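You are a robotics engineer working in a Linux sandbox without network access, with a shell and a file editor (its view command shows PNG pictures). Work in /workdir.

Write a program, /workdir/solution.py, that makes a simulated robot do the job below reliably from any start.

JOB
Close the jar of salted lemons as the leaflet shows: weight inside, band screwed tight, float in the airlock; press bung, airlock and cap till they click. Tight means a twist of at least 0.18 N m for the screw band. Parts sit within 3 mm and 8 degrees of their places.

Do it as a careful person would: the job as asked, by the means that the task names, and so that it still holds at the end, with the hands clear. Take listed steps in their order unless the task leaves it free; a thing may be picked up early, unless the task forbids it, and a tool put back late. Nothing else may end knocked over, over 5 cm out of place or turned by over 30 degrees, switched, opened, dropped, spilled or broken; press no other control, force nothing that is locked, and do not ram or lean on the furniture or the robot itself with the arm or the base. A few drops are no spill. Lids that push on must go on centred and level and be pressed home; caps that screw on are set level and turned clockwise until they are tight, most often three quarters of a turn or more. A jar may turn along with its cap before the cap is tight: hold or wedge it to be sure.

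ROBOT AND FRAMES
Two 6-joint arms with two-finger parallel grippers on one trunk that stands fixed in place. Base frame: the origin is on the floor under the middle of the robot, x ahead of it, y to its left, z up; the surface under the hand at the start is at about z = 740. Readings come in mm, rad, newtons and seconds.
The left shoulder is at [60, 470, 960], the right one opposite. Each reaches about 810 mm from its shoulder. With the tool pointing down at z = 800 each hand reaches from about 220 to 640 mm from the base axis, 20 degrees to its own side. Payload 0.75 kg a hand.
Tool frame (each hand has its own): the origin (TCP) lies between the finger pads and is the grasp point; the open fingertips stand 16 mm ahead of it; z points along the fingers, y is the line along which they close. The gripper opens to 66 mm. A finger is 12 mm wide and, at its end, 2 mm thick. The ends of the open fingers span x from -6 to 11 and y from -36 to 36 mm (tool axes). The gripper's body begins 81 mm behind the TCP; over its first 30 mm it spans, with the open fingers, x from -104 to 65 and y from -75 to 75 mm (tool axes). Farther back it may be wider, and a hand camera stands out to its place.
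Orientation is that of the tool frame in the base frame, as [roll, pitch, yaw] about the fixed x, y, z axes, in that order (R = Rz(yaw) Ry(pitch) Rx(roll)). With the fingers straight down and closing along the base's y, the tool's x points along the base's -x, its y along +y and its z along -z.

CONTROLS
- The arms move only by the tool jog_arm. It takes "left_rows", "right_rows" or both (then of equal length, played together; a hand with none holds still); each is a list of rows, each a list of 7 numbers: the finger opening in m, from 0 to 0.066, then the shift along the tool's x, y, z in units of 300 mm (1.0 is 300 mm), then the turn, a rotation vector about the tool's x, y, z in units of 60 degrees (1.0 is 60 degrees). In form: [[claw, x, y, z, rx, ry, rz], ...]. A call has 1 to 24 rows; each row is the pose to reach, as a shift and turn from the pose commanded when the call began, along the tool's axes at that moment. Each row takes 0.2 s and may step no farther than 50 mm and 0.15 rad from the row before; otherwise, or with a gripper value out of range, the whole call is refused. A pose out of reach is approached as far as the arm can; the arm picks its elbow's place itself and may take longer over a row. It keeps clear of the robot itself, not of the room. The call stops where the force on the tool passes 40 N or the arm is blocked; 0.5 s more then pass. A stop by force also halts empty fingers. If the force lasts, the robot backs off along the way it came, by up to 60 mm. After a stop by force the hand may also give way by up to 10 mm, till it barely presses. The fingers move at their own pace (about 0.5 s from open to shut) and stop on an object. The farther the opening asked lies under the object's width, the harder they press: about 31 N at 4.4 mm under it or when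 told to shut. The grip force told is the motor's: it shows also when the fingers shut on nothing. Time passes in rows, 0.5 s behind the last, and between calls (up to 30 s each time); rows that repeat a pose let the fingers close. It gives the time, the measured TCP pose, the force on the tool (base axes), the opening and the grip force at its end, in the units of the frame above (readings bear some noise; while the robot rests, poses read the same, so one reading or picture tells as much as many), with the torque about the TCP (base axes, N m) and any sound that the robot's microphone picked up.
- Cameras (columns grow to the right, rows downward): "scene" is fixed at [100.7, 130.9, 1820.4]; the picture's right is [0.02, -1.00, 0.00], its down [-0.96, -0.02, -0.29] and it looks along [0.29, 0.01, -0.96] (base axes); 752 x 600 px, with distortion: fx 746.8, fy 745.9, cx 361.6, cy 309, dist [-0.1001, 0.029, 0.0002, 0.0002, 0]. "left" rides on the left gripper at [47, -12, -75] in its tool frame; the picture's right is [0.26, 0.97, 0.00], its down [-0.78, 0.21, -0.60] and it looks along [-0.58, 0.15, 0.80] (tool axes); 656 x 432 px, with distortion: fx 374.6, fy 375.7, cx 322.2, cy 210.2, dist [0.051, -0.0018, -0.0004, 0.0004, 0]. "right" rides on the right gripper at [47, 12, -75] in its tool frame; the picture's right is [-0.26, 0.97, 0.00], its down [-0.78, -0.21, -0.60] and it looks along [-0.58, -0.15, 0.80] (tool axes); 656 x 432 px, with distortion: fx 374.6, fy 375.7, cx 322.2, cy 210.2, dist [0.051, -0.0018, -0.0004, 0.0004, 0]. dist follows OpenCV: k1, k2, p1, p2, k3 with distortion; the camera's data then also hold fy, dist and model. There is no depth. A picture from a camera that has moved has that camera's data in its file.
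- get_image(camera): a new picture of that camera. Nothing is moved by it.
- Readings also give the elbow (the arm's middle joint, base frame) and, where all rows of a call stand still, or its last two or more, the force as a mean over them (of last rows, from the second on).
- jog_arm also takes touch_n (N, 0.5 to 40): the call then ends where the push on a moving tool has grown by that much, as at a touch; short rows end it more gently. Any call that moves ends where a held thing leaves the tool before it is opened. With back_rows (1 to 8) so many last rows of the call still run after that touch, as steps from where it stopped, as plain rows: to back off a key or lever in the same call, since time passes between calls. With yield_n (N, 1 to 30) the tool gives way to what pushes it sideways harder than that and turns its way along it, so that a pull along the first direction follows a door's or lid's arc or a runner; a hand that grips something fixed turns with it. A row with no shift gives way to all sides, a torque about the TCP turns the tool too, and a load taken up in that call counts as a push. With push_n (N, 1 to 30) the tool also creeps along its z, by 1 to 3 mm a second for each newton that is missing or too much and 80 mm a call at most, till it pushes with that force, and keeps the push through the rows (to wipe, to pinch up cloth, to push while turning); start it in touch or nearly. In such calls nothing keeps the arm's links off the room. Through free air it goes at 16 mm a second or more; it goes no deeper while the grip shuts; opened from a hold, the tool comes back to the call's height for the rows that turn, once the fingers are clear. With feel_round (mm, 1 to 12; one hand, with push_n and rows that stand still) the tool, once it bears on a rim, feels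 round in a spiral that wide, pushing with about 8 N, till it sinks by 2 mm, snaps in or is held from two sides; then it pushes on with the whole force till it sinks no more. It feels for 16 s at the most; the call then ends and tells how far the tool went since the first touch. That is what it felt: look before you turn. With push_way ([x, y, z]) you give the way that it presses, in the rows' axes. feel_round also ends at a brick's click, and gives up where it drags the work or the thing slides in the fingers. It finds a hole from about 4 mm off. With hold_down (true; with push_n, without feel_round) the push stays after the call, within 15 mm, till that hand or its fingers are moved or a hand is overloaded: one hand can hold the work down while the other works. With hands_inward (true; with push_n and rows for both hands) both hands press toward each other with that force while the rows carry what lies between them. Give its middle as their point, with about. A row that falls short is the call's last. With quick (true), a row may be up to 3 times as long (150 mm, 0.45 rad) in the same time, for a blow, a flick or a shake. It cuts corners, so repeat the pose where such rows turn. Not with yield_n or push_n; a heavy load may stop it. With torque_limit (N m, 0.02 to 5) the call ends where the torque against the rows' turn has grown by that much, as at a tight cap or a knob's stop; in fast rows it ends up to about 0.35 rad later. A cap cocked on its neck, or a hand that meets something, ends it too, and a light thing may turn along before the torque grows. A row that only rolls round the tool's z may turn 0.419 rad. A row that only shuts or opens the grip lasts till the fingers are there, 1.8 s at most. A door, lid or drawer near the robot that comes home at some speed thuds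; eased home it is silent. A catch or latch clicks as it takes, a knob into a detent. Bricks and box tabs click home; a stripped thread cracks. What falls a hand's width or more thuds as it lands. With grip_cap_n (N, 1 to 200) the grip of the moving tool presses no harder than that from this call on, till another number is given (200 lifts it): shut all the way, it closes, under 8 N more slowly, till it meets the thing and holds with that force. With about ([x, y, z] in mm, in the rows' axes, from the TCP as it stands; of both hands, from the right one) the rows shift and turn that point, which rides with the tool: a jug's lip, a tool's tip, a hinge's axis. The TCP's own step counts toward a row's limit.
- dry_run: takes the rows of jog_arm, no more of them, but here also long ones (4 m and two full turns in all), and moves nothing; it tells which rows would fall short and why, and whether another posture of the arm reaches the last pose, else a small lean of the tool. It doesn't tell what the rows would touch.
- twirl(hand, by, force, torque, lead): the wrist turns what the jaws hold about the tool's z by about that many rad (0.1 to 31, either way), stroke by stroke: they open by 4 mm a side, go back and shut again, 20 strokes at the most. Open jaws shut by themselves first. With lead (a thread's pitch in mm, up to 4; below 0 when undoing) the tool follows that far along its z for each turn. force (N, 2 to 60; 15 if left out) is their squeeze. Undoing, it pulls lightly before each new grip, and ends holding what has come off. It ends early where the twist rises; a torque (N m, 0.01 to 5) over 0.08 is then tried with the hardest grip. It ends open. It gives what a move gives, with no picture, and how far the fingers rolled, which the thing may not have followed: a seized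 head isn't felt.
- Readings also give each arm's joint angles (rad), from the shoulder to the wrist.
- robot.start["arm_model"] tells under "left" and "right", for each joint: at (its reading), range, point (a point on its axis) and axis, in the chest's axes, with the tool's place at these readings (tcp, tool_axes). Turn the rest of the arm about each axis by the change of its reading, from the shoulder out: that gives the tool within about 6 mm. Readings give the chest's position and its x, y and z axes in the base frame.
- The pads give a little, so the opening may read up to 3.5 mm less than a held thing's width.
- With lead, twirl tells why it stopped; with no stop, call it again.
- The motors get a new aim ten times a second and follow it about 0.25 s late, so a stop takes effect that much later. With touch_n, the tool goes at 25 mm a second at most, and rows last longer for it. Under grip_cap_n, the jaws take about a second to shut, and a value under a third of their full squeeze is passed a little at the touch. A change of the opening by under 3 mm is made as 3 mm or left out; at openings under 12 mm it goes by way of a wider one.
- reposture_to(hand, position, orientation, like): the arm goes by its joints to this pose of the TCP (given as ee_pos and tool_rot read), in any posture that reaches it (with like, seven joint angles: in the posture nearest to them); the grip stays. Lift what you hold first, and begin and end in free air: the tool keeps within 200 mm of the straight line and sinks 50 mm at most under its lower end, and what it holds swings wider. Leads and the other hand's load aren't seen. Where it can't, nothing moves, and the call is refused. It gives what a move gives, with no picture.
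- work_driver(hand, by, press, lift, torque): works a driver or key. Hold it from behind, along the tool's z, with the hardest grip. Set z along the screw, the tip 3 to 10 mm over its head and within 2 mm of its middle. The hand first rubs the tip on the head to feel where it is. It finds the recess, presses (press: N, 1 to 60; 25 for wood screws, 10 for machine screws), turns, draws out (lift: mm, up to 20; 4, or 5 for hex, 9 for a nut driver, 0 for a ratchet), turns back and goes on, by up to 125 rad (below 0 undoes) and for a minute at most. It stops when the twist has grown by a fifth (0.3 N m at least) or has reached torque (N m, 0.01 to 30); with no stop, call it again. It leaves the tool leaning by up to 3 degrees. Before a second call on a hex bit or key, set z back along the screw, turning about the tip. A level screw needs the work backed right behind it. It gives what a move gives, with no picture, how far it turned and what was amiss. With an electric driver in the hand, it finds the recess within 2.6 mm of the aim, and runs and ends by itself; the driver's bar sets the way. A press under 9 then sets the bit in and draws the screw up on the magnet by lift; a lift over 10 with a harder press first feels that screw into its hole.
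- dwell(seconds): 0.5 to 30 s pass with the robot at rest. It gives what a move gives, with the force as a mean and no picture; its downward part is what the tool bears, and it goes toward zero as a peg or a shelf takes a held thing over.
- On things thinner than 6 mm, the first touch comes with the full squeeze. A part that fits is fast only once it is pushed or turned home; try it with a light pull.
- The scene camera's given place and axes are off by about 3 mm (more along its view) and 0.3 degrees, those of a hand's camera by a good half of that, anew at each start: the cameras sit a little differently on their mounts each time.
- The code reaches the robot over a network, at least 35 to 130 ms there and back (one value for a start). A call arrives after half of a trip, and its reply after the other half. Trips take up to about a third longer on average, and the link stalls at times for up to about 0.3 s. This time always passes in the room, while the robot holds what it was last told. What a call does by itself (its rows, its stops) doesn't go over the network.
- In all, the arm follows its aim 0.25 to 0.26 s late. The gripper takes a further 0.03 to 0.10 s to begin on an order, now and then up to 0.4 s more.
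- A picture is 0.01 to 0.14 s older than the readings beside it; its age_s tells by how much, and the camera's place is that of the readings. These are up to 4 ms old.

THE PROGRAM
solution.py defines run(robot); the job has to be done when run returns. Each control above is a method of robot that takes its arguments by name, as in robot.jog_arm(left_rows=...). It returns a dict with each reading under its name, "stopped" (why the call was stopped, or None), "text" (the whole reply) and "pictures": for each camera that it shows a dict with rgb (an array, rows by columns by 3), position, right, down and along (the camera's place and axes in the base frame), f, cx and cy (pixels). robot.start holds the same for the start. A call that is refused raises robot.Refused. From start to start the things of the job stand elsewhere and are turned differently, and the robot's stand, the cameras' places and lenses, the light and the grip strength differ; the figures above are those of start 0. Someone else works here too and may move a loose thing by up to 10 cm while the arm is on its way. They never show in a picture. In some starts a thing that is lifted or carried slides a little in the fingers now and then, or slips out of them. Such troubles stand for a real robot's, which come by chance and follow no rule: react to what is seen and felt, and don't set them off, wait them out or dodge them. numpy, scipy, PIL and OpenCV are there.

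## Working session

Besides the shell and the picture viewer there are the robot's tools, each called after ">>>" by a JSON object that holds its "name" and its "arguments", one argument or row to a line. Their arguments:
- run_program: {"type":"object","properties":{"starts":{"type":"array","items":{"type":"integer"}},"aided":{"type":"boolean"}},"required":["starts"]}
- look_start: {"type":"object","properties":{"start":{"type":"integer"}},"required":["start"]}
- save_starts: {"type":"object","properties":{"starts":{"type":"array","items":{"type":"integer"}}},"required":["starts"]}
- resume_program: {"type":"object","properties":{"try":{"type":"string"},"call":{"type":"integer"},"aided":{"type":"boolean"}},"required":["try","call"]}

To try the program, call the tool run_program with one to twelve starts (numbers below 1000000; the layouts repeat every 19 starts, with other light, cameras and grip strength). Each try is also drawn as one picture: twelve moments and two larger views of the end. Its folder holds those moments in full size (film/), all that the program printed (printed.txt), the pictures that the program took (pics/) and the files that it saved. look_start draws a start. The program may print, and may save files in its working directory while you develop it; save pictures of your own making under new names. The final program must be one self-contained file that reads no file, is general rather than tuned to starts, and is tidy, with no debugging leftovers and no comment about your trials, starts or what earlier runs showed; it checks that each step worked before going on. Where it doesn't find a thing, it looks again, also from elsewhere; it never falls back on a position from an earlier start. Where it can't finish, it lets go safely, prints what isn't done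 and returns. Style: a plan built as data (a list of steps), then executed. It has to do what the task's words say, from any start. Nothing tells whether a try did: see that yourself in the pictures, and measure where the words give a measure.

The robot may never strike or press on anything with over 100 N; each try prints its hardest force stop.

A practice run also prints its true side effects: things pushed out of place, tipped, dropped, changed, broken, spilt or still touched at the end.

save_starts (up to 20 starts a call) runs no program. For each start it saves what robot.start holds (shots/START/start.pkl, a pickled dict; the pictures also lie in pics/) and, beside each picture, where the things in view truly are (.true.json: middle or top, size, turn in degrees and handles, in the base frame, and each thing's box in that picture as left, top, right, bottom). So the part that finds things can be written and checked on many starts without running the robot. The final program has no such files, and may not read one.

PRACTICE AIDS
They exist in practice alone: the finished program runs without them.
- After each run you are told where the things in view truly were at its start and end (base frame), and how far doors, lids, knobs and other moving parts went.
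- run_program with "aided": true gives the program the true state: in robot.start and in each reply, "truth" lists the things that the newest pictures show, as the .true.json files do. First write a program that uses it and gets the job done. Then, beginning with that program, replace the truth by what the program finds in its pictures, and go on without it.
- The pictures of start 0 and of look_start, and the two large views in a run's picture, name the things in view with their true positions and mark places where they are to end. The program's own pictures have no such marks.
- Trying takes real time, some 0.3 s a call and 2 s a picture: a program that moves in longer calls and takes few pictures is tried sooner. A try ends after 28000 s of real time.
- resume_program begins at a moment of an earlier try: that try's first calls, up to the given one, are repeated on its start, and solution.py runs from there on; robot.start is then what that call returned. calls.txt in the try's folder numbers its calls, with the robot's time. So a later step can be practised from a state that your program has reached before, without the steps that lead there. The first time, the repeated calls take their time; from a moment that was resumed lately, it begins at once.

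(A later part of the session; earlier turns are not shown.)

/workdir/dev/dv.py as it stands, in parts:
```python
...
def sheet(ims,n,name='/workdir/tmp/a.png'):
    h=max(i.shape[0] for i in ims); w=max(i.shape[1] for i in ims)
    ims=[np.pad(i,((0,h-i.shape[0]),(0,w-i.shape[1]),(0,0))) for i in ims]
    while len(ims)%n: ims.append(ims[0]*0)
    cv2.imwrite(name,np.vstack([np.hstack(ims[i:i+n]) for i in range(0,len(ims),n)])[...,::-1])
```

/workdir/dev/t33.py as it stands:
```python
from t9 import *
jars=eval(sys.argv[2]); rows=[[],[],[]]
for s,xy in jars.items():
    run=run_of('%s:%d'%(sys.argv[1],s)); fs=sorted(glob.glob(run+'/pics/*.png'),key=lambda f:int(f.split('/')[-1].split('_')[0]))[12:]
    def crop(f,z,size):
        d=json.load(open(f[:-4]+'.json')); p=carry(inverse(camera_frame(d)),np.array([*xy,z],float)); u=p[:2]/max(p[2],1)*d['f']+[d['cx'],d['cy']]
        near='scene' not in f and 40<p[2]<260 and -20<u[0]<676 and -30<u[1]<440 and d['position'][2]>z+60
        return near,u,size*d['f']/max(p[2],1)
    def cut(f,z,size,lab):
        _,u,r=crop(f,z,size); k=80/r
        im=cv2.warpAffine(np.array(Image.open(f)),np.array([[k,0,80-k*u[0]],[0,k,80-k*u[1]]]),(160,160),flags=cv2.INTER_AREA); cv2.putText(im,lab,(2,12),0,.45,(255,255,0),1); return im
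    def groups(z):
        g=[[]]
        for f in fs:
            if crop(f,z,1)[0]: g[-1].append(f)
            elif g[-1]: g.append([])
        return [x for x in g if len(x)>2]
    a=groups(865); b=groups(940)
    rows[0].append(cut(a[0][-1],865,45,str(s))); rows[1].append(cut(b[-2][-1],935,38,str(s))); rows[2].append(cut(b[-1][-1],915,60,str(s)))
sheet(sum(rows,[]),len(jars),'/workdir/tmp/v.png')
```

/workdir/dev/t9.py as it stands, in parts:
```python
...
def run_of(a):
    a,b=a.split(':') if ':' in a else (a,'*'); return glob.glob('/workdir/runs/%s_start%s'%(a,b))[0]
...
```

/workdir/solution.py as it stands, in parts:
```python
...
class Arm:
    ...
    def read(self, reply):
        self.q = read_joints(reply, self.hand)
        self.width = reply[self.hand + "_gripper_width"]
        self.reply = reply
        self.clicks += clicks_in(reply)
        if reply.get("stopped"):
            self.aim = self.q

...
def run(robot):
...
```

View /workdir/tmp/v.png

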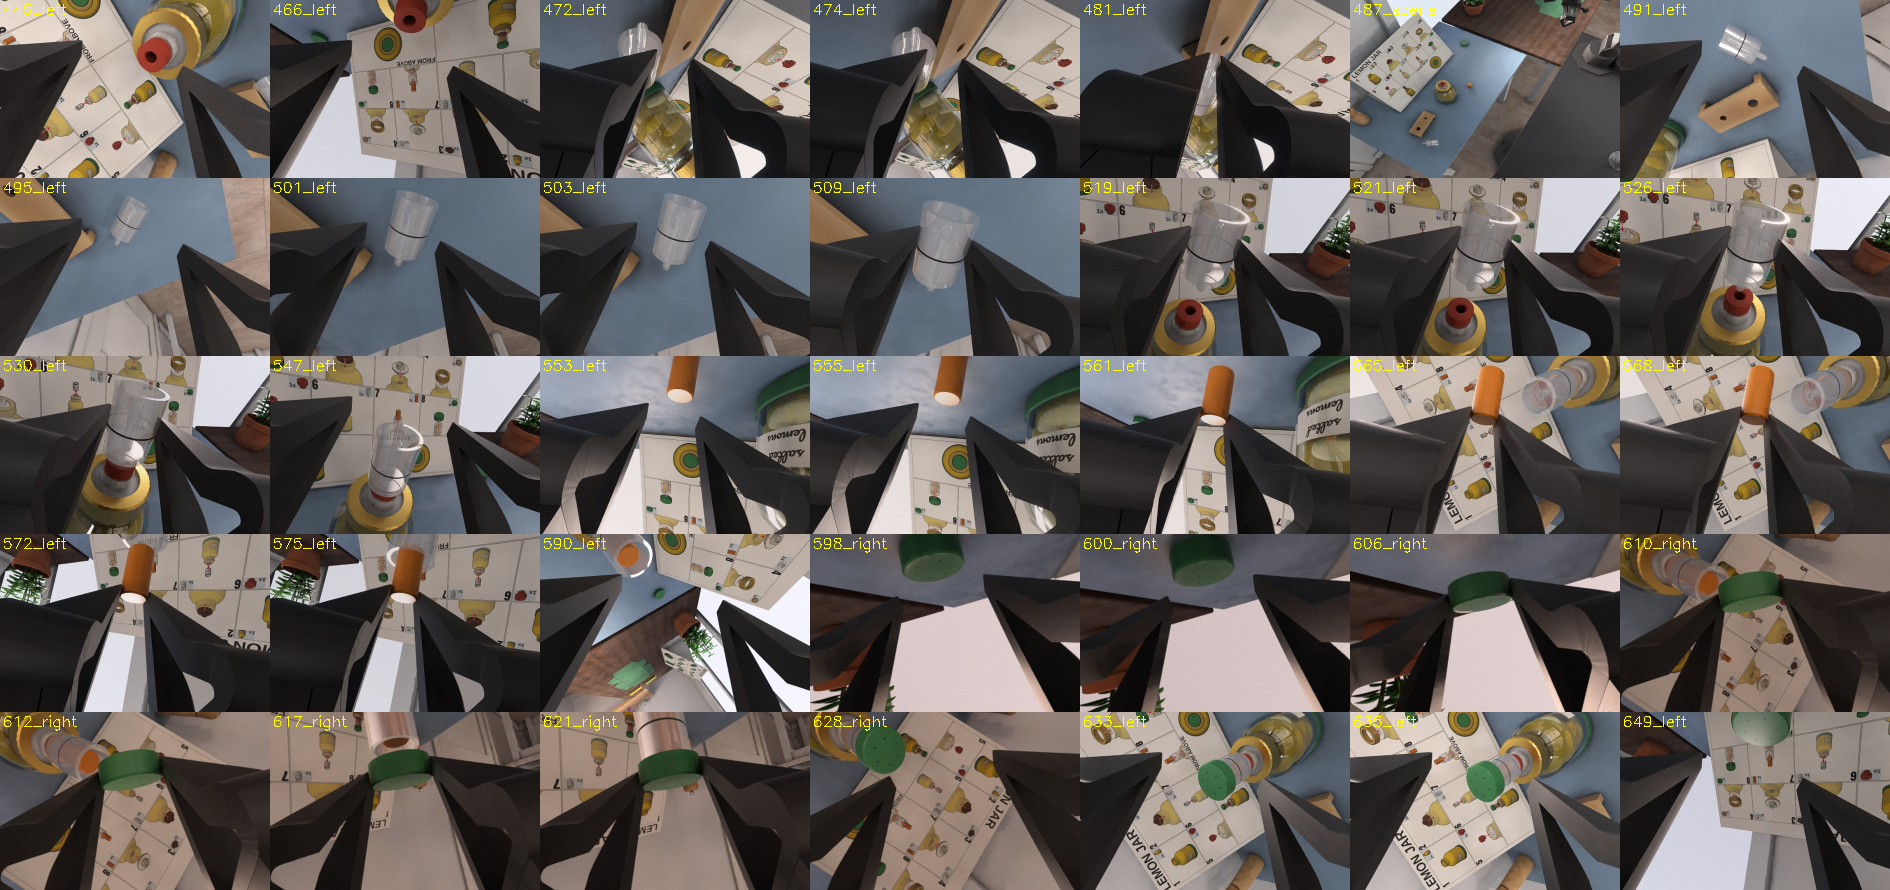

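>>> {"name": "run_program", "arguments": {
  "starts": [122,123,124,125,126,127,128],
  "aided": false
}}

```text
start 122: the program ran to its end; ended at 693 s after 556 calls; force stops 0; side effects: none; picture: runs/084_start122/film.png
truly, at the start (base frame, mm): lemon jar middle [473.0, 2.0, 807.0], turned -85.0 degrees; brown weight middle [354.0, 99.0, 751.0], turned 88.0 degrees; white jar lid middle [321.0, -127.0, 750.0], turned 66.0 degrees; orange float middle [427.0, -204.0, 756.0], turned -42.0 degrees; screw band middle [353.0, -22.0, 749.0], turned 135.0 degrees; red bung middle [324.0, 171.0, 750.0], turned 114.0 degrees; airlock cup middle [430.0, 105.0, 756.0], turned -141.0 degrees; green airlock cap middle [508.0, -324.0, 746.0], turned 23.0 degrees; airlock drainer middle [480.0, 230.0, 754.0], turned -90.0 degrees; leaflet middle [650.0, 46.0, 873.0], turned -88.0 degrees
truly, at the end (base frame, mm): lemon jar middle [471.0, 2.0, 807.0], turned -88.0 degrees; white jar lid middle [472.0, 3.0, 879.0], turned 172.0 degrees; orange float middle [470.0, 2.0, 926.0], turned -102.0 degrees; screw band middle [471.0, 2.0, 872.0], turned -107.0 degrees; red bung middle [472.0, 3.0, 890.0], turned 166.0 degrees; airlock cup middle [472.0, 3.0, 915.0], turned 140.0 degrees; green airlock cap middle [472.0, 3.0, 943.0], turned 133.0 degrees; airlock drainer middle [480.0, 230.0, 754.0], turned -90.0 degrees; green pizza box lid flap middle [280.0, -745.0, 741.0], turned to 0.0 degrees (shut 90.0, open 0.0)
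truly, parts that move: green pizza box lid flap turns from 90 (shut) to 0 (open) degrees: 0 at the start, 0 to 0 on the way, 0 at the end

start 123: the program ran to its end; ended at 551 s after 448 calls; force stops 0; side effects: none; picture: runs/084_start123/film.png
truly, at the start (base frame, mm): lemon jar middle [342.0, -124.0, 807.0], turned 157.0 degrees; brown weight middle [455.0, 24.0, 751.0], turned 157.0 degrees; white jar lid middle [596.0, -295.0, 750.0], turned -75.0 degrees; orange float middle [438.0, -191.0, 756.0], turned -62.0 degrees; screw band middle [327.0, 23.0, 749.0], turned 150.0 degrees; red bung middle [395.0, 224.0, 750.0], turned -39.0 degrees; airlock cup middle [308.0, 130.0, 756.0], turned 127.0 degrees; green airlock cap middle [348.0, 113.0, 746.0], turned 171.0 degrees; airlock drainer middle [480.0, 230.0, 754.0], turned -90.0 degrees; leaflet middle [644.0, 33.0, 873.0], turned -95.0 degrees
truly, at the end (base frame, mm): lemon jar middle [342.0, -125.0, 807.0], turned 157.0 degrees; white jar lid middle [342.0, -124.0, 879.0], turned -158.0 degrees; screw band middle [342.0, -125.0, 872.0], turned -159.0 degrees; red bung middle [342.0, -124.0, 890.0], turned -177.0 degrees; airlock cup middle [342.0, -124.0, 915.0], turned 78.0 degrees; green airlock cap middle [342.0, -124.0, 943.0], turned 161.0 degrees; airlock drainer middle [480.0, 230.0, 754.0], turned -90.0 degrees; green pizza box lid flap middle [280.0, -745.0, 741.0], turned to 0.0 degrees (shut 90.0, open 0.0)
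truly, parts that move: green pizza box lid flap turns from 90 (shut) to 0 (open) degrees: 0 at the start, 0 to 0 on the way, 0 at the end

start 124: the program ran to its end; ended at 702 s after 554 calls; force stops 0; side effects: none; picture: runs/084_start124/film.png
truly, at the start (base frame, mm): lemon jar middle [527.0, 100.0, 807.0], turned -32.0 degrees; brown weight middle [363.0, 184.0, 751.0], turned 16.0 degrees; white jar lid middle [455.0, -185.0, 750.0], turned 92.0 degrees; orange float middle [564.0, -107.0, 756.0], turned 157.0 degrees; screw band middle [484.0, -48.0, 749.0], turned -166.0 degrees; red bung middle [397.0, 122.0, 750.0], turned 170.0 degrees; airlock cup middle [314.0, 152.0, 756.0], turned -104.0 degrees; green airlock cap middle [567.0, -218.0, 746.0], turned -31.0 degrees; airlock drainer middle [530.0, 280.0, 754.0], turned -90.0 degrees; leaflet middle [711.0, 60.0, 873.0], turned -90.0 degrees
truly, at the end (base frame, mm): lemon jar middle [527.0, 103.0, 807.0], turned -37.0 degrees; white jar lid middle [527.0, 103.0, 879.0], turned 87.0 degrees; orange float middle [525.0, 104.0, 926.0], turned -176.0 degrees; screw band middle [527.0, 103.0, 872.0], turned -61.0 degrees; red bung middle [527.0, 103.0, 890.0], turned 139.0 degrees; airlock cup middle [527.0, 103.0, 915.0], turned -140.0 degrees; green airlock cap middle [527.0, 103.0, 943.0], turned 9.0 degrees; green pizza box lid flap middle [330.0, -695.0, 741.0], turned to 0.0 degrees (shut 90.0, open 0.0); airlock drainer middle [530.0, 280.0, 754.0], turned -90.0 degrees
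truly, parts that move: green pizza box lid flap turns from 90 (shut) to 0 (open) degrees: 0 at the start, 0 to 0 on the way, 0 at the end

start 125: the program ran to its end; ended at 610 s after 486 calls; force stops 0; side effects: none; picture: runs/084_start125/film.png
truly, at the start (base frame, mm): lemon jar middle [382.0, 23.0, 807.0], turned -13.0 degrees; brown weight middle [422.0, 133.0, 751.0], turned 141.0 degrees; white jar lid middle [440.0, -108.0, 750.0], turned -113.0 degrees; orange float middle [330.0, 185.0, 756.0], turned -87.0 degrees; screw band middle [514.0, -255.0, 749.0], turned -79.0 degrees; red bung middle [393.0, 271.0, 750.0], turned -102.0 degrees; airlock cup middle [577.0, 307.0, 756.0], turned -85.0 degrees; green airlock cap middle [502.0, -16.0, 746.0], turned -87.0 degrees; leaflet middle [649.0, 47.0, 873.0], turned -89.0 degrees; airlock drainer middle [480.0, 280.0, 754.0], turned -90.0 degrees
truly, at the end (base frame, mm): lemon jar middle [384.0, 25.0, 807.0], turned -20.0 degrees; white jar lid middle [385.0, 25.0, 879.0], turned 150.0 degrees; screw band middle [384.0, 25.0, 872.0], turned -176.0 degrees; airlock cup middle [385.0, 25.0, 915.0], turned 171.0 degrees; green airlock cap middle [385.0, 25.0, 943.0], turned -108.0 degrees; airlock drainer middle [480.0, 280.0, 754.0], turned -90.0 degrees; green pizza box lid flap middle [280.0, -695.0, 741.0], turned to 0.0 degrees (shut 90.0, open 0.0)
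truly, parts that move: green pizza box lid flap turns from 90 (shut) to 0 (open) degrees: 0 at the start, 0 to 0 on the way, 0 at the end
place the bung: the bung isn't where it was

start 126: the program ran to its end; ended at 590 s after 478 calls; force stops 0; side effects: none; picture: runs/084_start126/film.png
truly, at the start (base frame, mm): lemon jar middle [429.0, 139.0, 807.0], turned 95.0 degrees; brown weight middle [289.0, 265.0, 751.0], turned -70.0 degrees; white jar lid middle [482.0, -199.0, 750.0], turned -149.0 degrees; orange float middle [335.0, 3.0, 756.0], turned -73.0 degrees; screw band middle [373.0, -197.0, 749.0], turned -29.0 degrees; red bung middle [337.0, 128.0, 750.0], turned -15.0 degrees; airlock cup middle [486.0, 390.0, 756.0], turned 79.0 degrees; green airlock cap middle [407.0, -74.0, 746.0], turned 109.0 degrees; airlock drainer middle [442.0, 342.0, 754.0], turned -80.0 degrees; leaflet middle [600.0, 78.0, 873.0], turned -91.0 degrees; salt mill middle [640.0, 420.0, 830.0], turned -90.0 degrees
truly, at the end (base frame, mm): lemon jar middle [430.0, 139.0, 807.0], turned 92.0 degrees; brown weight middle [430.0, 140.0, 855.0], turned -54.0 degrees; white jar lid middle [429.0, 139.0, 879.0], turned -60.0 degrees; orange float middle [428.0, 140.0, 926.0], turned -61.0 degrees; screw band middle [430.0, 139.0, 872.0], turned -88.0 degrees; red bung middle [429.0, 139.0, 890.0], turned -113.0 degrees; airlock cup middle [429.0, 139.0, 915.0], turned 42.0 degrees; green airlock cap middle [429.0, 139.0, 943.0], turned 129.0 degrees; airlock drainer middle [442.0, 342.0, 754.0], turned -80.0 degrees; green pizza box lid flap middle [230.0, -645.0, 741.0], turned to 0.0 degrees (shut 90.0, open 0.0); pot of basil middle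 [595.0, -450.0, 865.0], turned -70.0 degrees; green pizza box right lid wing middle [322.0, -739.0, 741.0], turned to 0.0 degrees (shut 90.0, open 0.0); green pizza box lid middle [230.0, -742.0, 741.0], turned to 0.0 degrees (shut 90.0, open 0.0); salt mill middle [640.0, 420.0, 830.0], turned -90.0 degrees
truly, parts that move: green pizza box lid flap turns from 90 (shut) to 0 (open) degrees: 0 at the start, 0 to 0 on the way, 0 at the end; green pizza box right lid wing turns from 90 (shut) to 0 (open) degrees: 0 at the start, 0 to 0 on the way, 0 at the end; green pizza box lid turns from 90 (shut) to 0 (open) degrees: 0 at the start, 0 to 0 on the way, 0 at the end; green pizza box left lid wing turns from 90 (shut) to 0 (open) degrees: 0 at the start, 0 to 0 on the way, 0 at the end
place the float: the float isn't where it was

start 127: the program ran to its end; ended at 552 s after 455 calls; force stops 0; side effects: none; picture: runs/084_start127/film.png
truly, at the start (base frame, mm): lemon jar middle [347.0, -138.0, 807.0], turned 97.0 degrees; brown weight middle [357.0, 158.0, 751.0], turned -62.0 degrees; white jar lid middle [452.0, -181.0, 750.0], turned -22.0 degrees; orange float middle [370.0, -40.0, 756.0], turned 70.0 degrees; screw band middle [290.0, -257.0, 749.0], turned 173.0 degrees; red bung middle [304.0, 13.0, 750.0], turned 150.0 degrees; airlock cup middle [408.0, 53.0, 756.0], turned -99.0 degrees; green airlock cap middle [473.0, -264.0, 746.0], turned 143.0 degrees; leaflet middle [600.0, 79.0, 873.0], turned -91.0 degrees; pot of basil middle [595.0, -500.0, 865.0], turned -70.0 degrees; airlock drainer middle [430.0, 280.0, 754.0], turned -90.0 degrees
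truly, at the end (base frame, mm): lemon jar middle [347.0, -140.0, 807.0], turned 85.0 degrees; brown weight middle [346.0, -141.0, 855.0], turned 159.0 degrees; white jar lid middle [347.0, -140.0, 879.0], turned 16.0 degrees; orange float middle [345.0, -141.0, 926.0], turned 169.0 degrees; screw band middle [347.0, -140.0, 872.0], turned 2.0 degrees; red bung middle [347.0, -140.0, 890.0], turned 140.0 degrees; airlock cup middle [347.0, -140.0, 915.0], turned 125.0 degrees; green airlock cap middle [347.0, -140.0, 943.0], turned 173.0 degrees; airlock drainer middle [430.0, 280.0, 754.0], turned -90.0 degrees; green pizza box lid flap middle [230.0, -695.0, 741.0], turned to 0.0 degrees (shut 90.0, open 0.0); pot of basil middle [595.0, -500.0, 865.0], turned -70.0 degrees; salt mill middle [640.0, 370.0, 830.0], turned -90.0 degrees
truly, parts that move: green pizza box lid flap turns from 90 (shut) to 0 (open) degrees: 0 at the start, 0 to 0 on the way, 0 at the end

start 128: the program ran to its end; ended at 688 s after 527 calls; force stops 0; side effects: none; picture: runs/084_start128/film.png
truly, at the start (base frame, mm): lemon jar middle [440.0, 91.0, 807.0], turned 85.0 degrees; brown weight middle [560.0, 385.0, 751.0], turned 68.0 degrees; white jar lid middle [387.0, -209.0, 750.0], turned -179.0 degrees; orange float middle [448.0, -139.0, 756.0], turned 133.0 degrees; screw band middle [322.0, 53.0, 749.0], turned 4.0 degrees; red bung middle [313.0, 134.0, 750.0], turned 173.0 degrees; airlock cup middle [440.0, 262.0, 756.0], turned -100.0 degrees; green airlock cap middle [323.0, -32.0, 746.0], turned 53.0 degrees; airlock drainer middle [422.0, 348.0, 754.0], turned -100.0 degrees; leaflet middle [620.0, 122.0, 873.0], turned -90.0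 degrees; salt mill middle [640.0, 420.0, 830.0], turned -90.0 degrees
truly, at the end (base frame, mm): lemon jar middle [440.0, 91.0, 807.0], turned 80.0 degrees; white jar lid middle [440.0, 90.0, 879.0], turned -77.0 degrees; orange float middle [438.0, 90.0, 926.0], turned 123.0 degrees; screw band middle [440.0, 91.0, 872.0], turned 130.0 degrees; red bung middle [440.0, 90.0, 890.0], turned 176.0 degrees; airlock cup middle [440.0, 90.0, 915.0], turned -130.0 degrees; green airlock cap middle [440.0, 90.0, 943.0], turned 73.0 degrees; airlock drainer middle [422.0, 348.0, 754.0], turned -100.0 degrees; green pizza box lid flap middle [230.0, -645.0, 741.0], turned to 0.0 degrees (shut 90.0, open 0.0); pot of basil middle [595.0, -450.0, 865.0], turned -70.0 degrees; green pizza box lid middle [230.0, -742.0, 741.0], turned to 0.0 degrees (shut 90.0, open 0.0); green pizza box right lid wing middle [322.0, -739.0, 741.0], turned to 0.0 degrees (shut 90.0, open 0.0); salt mill middle [640.0, 420.0, 830.0], turned -90.0 degrees
truly, parts that move: green pizza box lid flap turns from 90 (shut) to 0 (open) degrees: 0 at the start, 0 to 0 on the way, 0 at the end; green pizza box lid turns from 90 (shut) to 0 (open) degrees: 0 at the start, 0 to 0 on the way, 0 at the end; green pizza box right lid wing turns from 90 (shut) to 0 (open) degrees: 0 at the start, 0 to 0 on the way, 0 at the end
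place the weight: the weight isn't where it was
```

```bash
cd /workdir/dev; python t33.py 084 "{122:(472,2),123:(342,-124),124:(527,102),125:(384,25),126:(429,139),127:(347,-140),128:(440,91)}"; python - <<'E'
from t9 import *
top=np.array(Image.open('/workdir/tmp/v.png'))
def strip(run,sl):
    fs=sorted(glob.glob(run_of(run)+'/pics/*.png'),key=lambda f:int(f.split('/')[-1].split('_')[0]))[sl]; ims=[]
    for f in fs:
        im=cv2.resize(np.array(Image.open(f)),(280,184),interpolation=cv2.INTER_AREA); cv2.putText(im,run[4:]+' '+f.split('/')[-1][:-4],(2,14),0,.5,(255,255,0),1); ims.append(im)
    return ims
sheet(strip('083:120',slice(12,24))+strip('084:125',slice(-12,None)),6,'/workdir/tmp/w.png')
E
cd ..; cmp solution.py runs/084_start128/solution.py && cmp solution.py runs/083_start110/solution.py && echo same; cat runs/08[34]_*/printed.txt | sort | uniq -c
```

```text
same
      1 place the airlock cup: stopped (left hand): the held thing left the tool; the commanded pose is now the measured one
      1 place the airlock cup: the airlock cup isn't where it was
      1 place the band: the band isn't where it was
      1 place the bung: the bung isn't where it was
      1 place the float: the float isn't where it was
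      1 place the lid: the lid isn't where it was
      2 place the weight: the fingers are in touch with something
      2 place the weight: the weight isn't where it was
```

View /workdir/tmp/v.png

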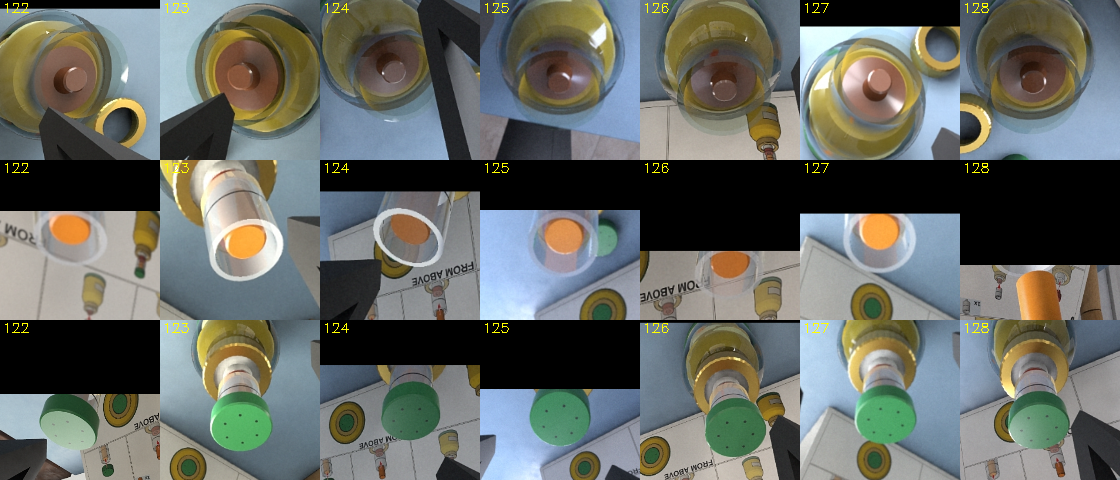

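View /workdir/tmp/w.png

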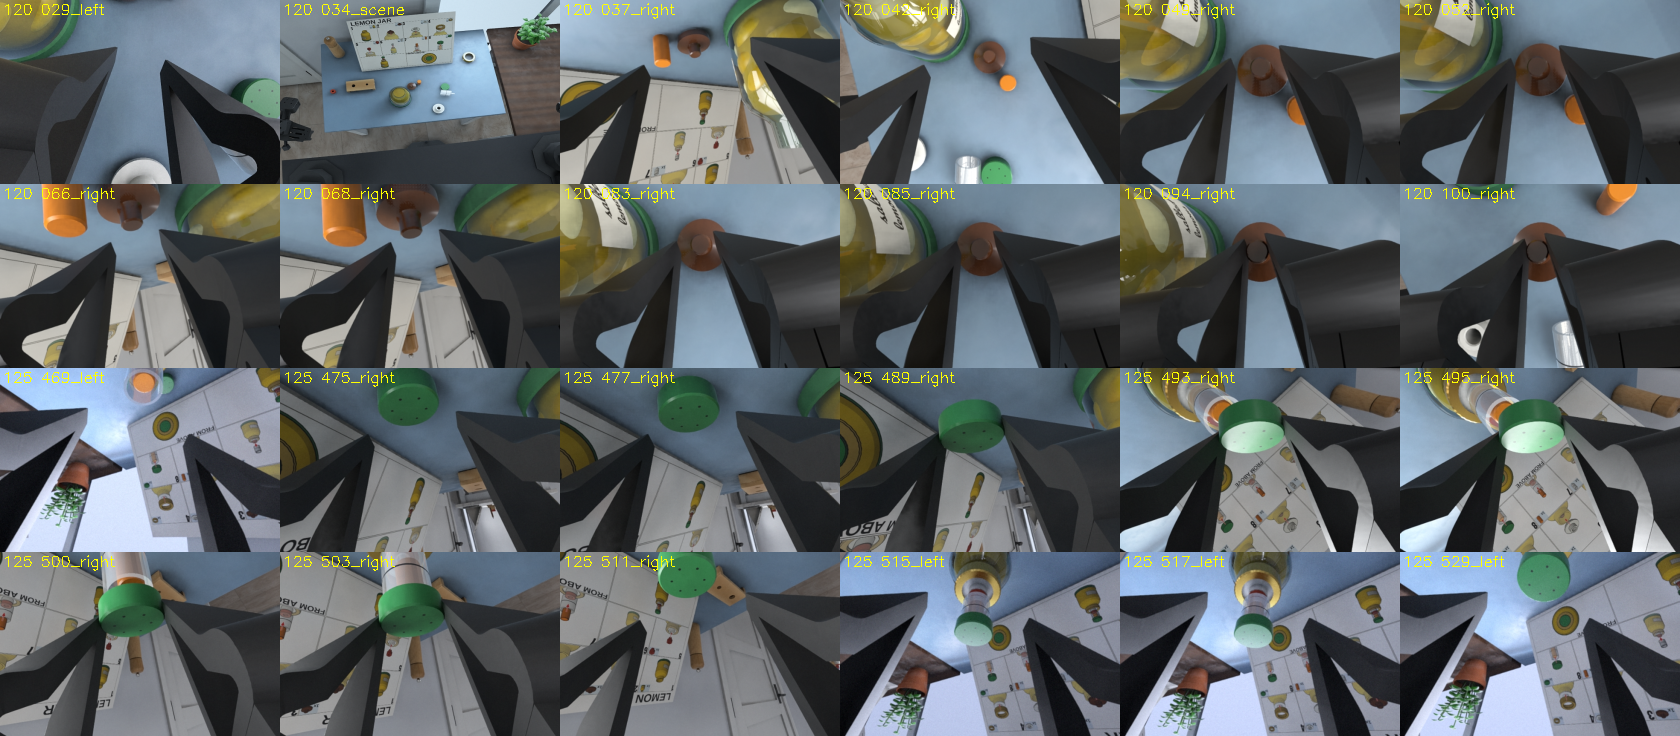

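```bash
cd /workdir && wc -l solution.py && python -c "import ast;ast.parse(open('solution.py').read());print('parses')" && md5sum solution.py && find . -name 'solution.py' -path '*08[34]*' | head -5 | xargs -r md5sum; grep -nE "truth|open\(|pickle|imwrite|np\.load|np\.save" solution.py | head
```

```text
1943 solution.py
parses
4c74d68b453c3242eaba72506ad34e59  solution.py
4c74d68b453c3242eaba72506ad34e59  ./runs/084_start126/solution.py
4c74d68b453c3242eaba72506ad34e59  ./runs/084_start127/solution.py
4c74d68b453c3242eaba72506ad34e59  ./runs/083_start111/solution.py
af69edb66fc4ec510038bfad46d6575a  ./runs/067_start1084/solution.py
4c74d68b453c3242eaba72506ad34e59  ./runs/083_start116/solution.py
```

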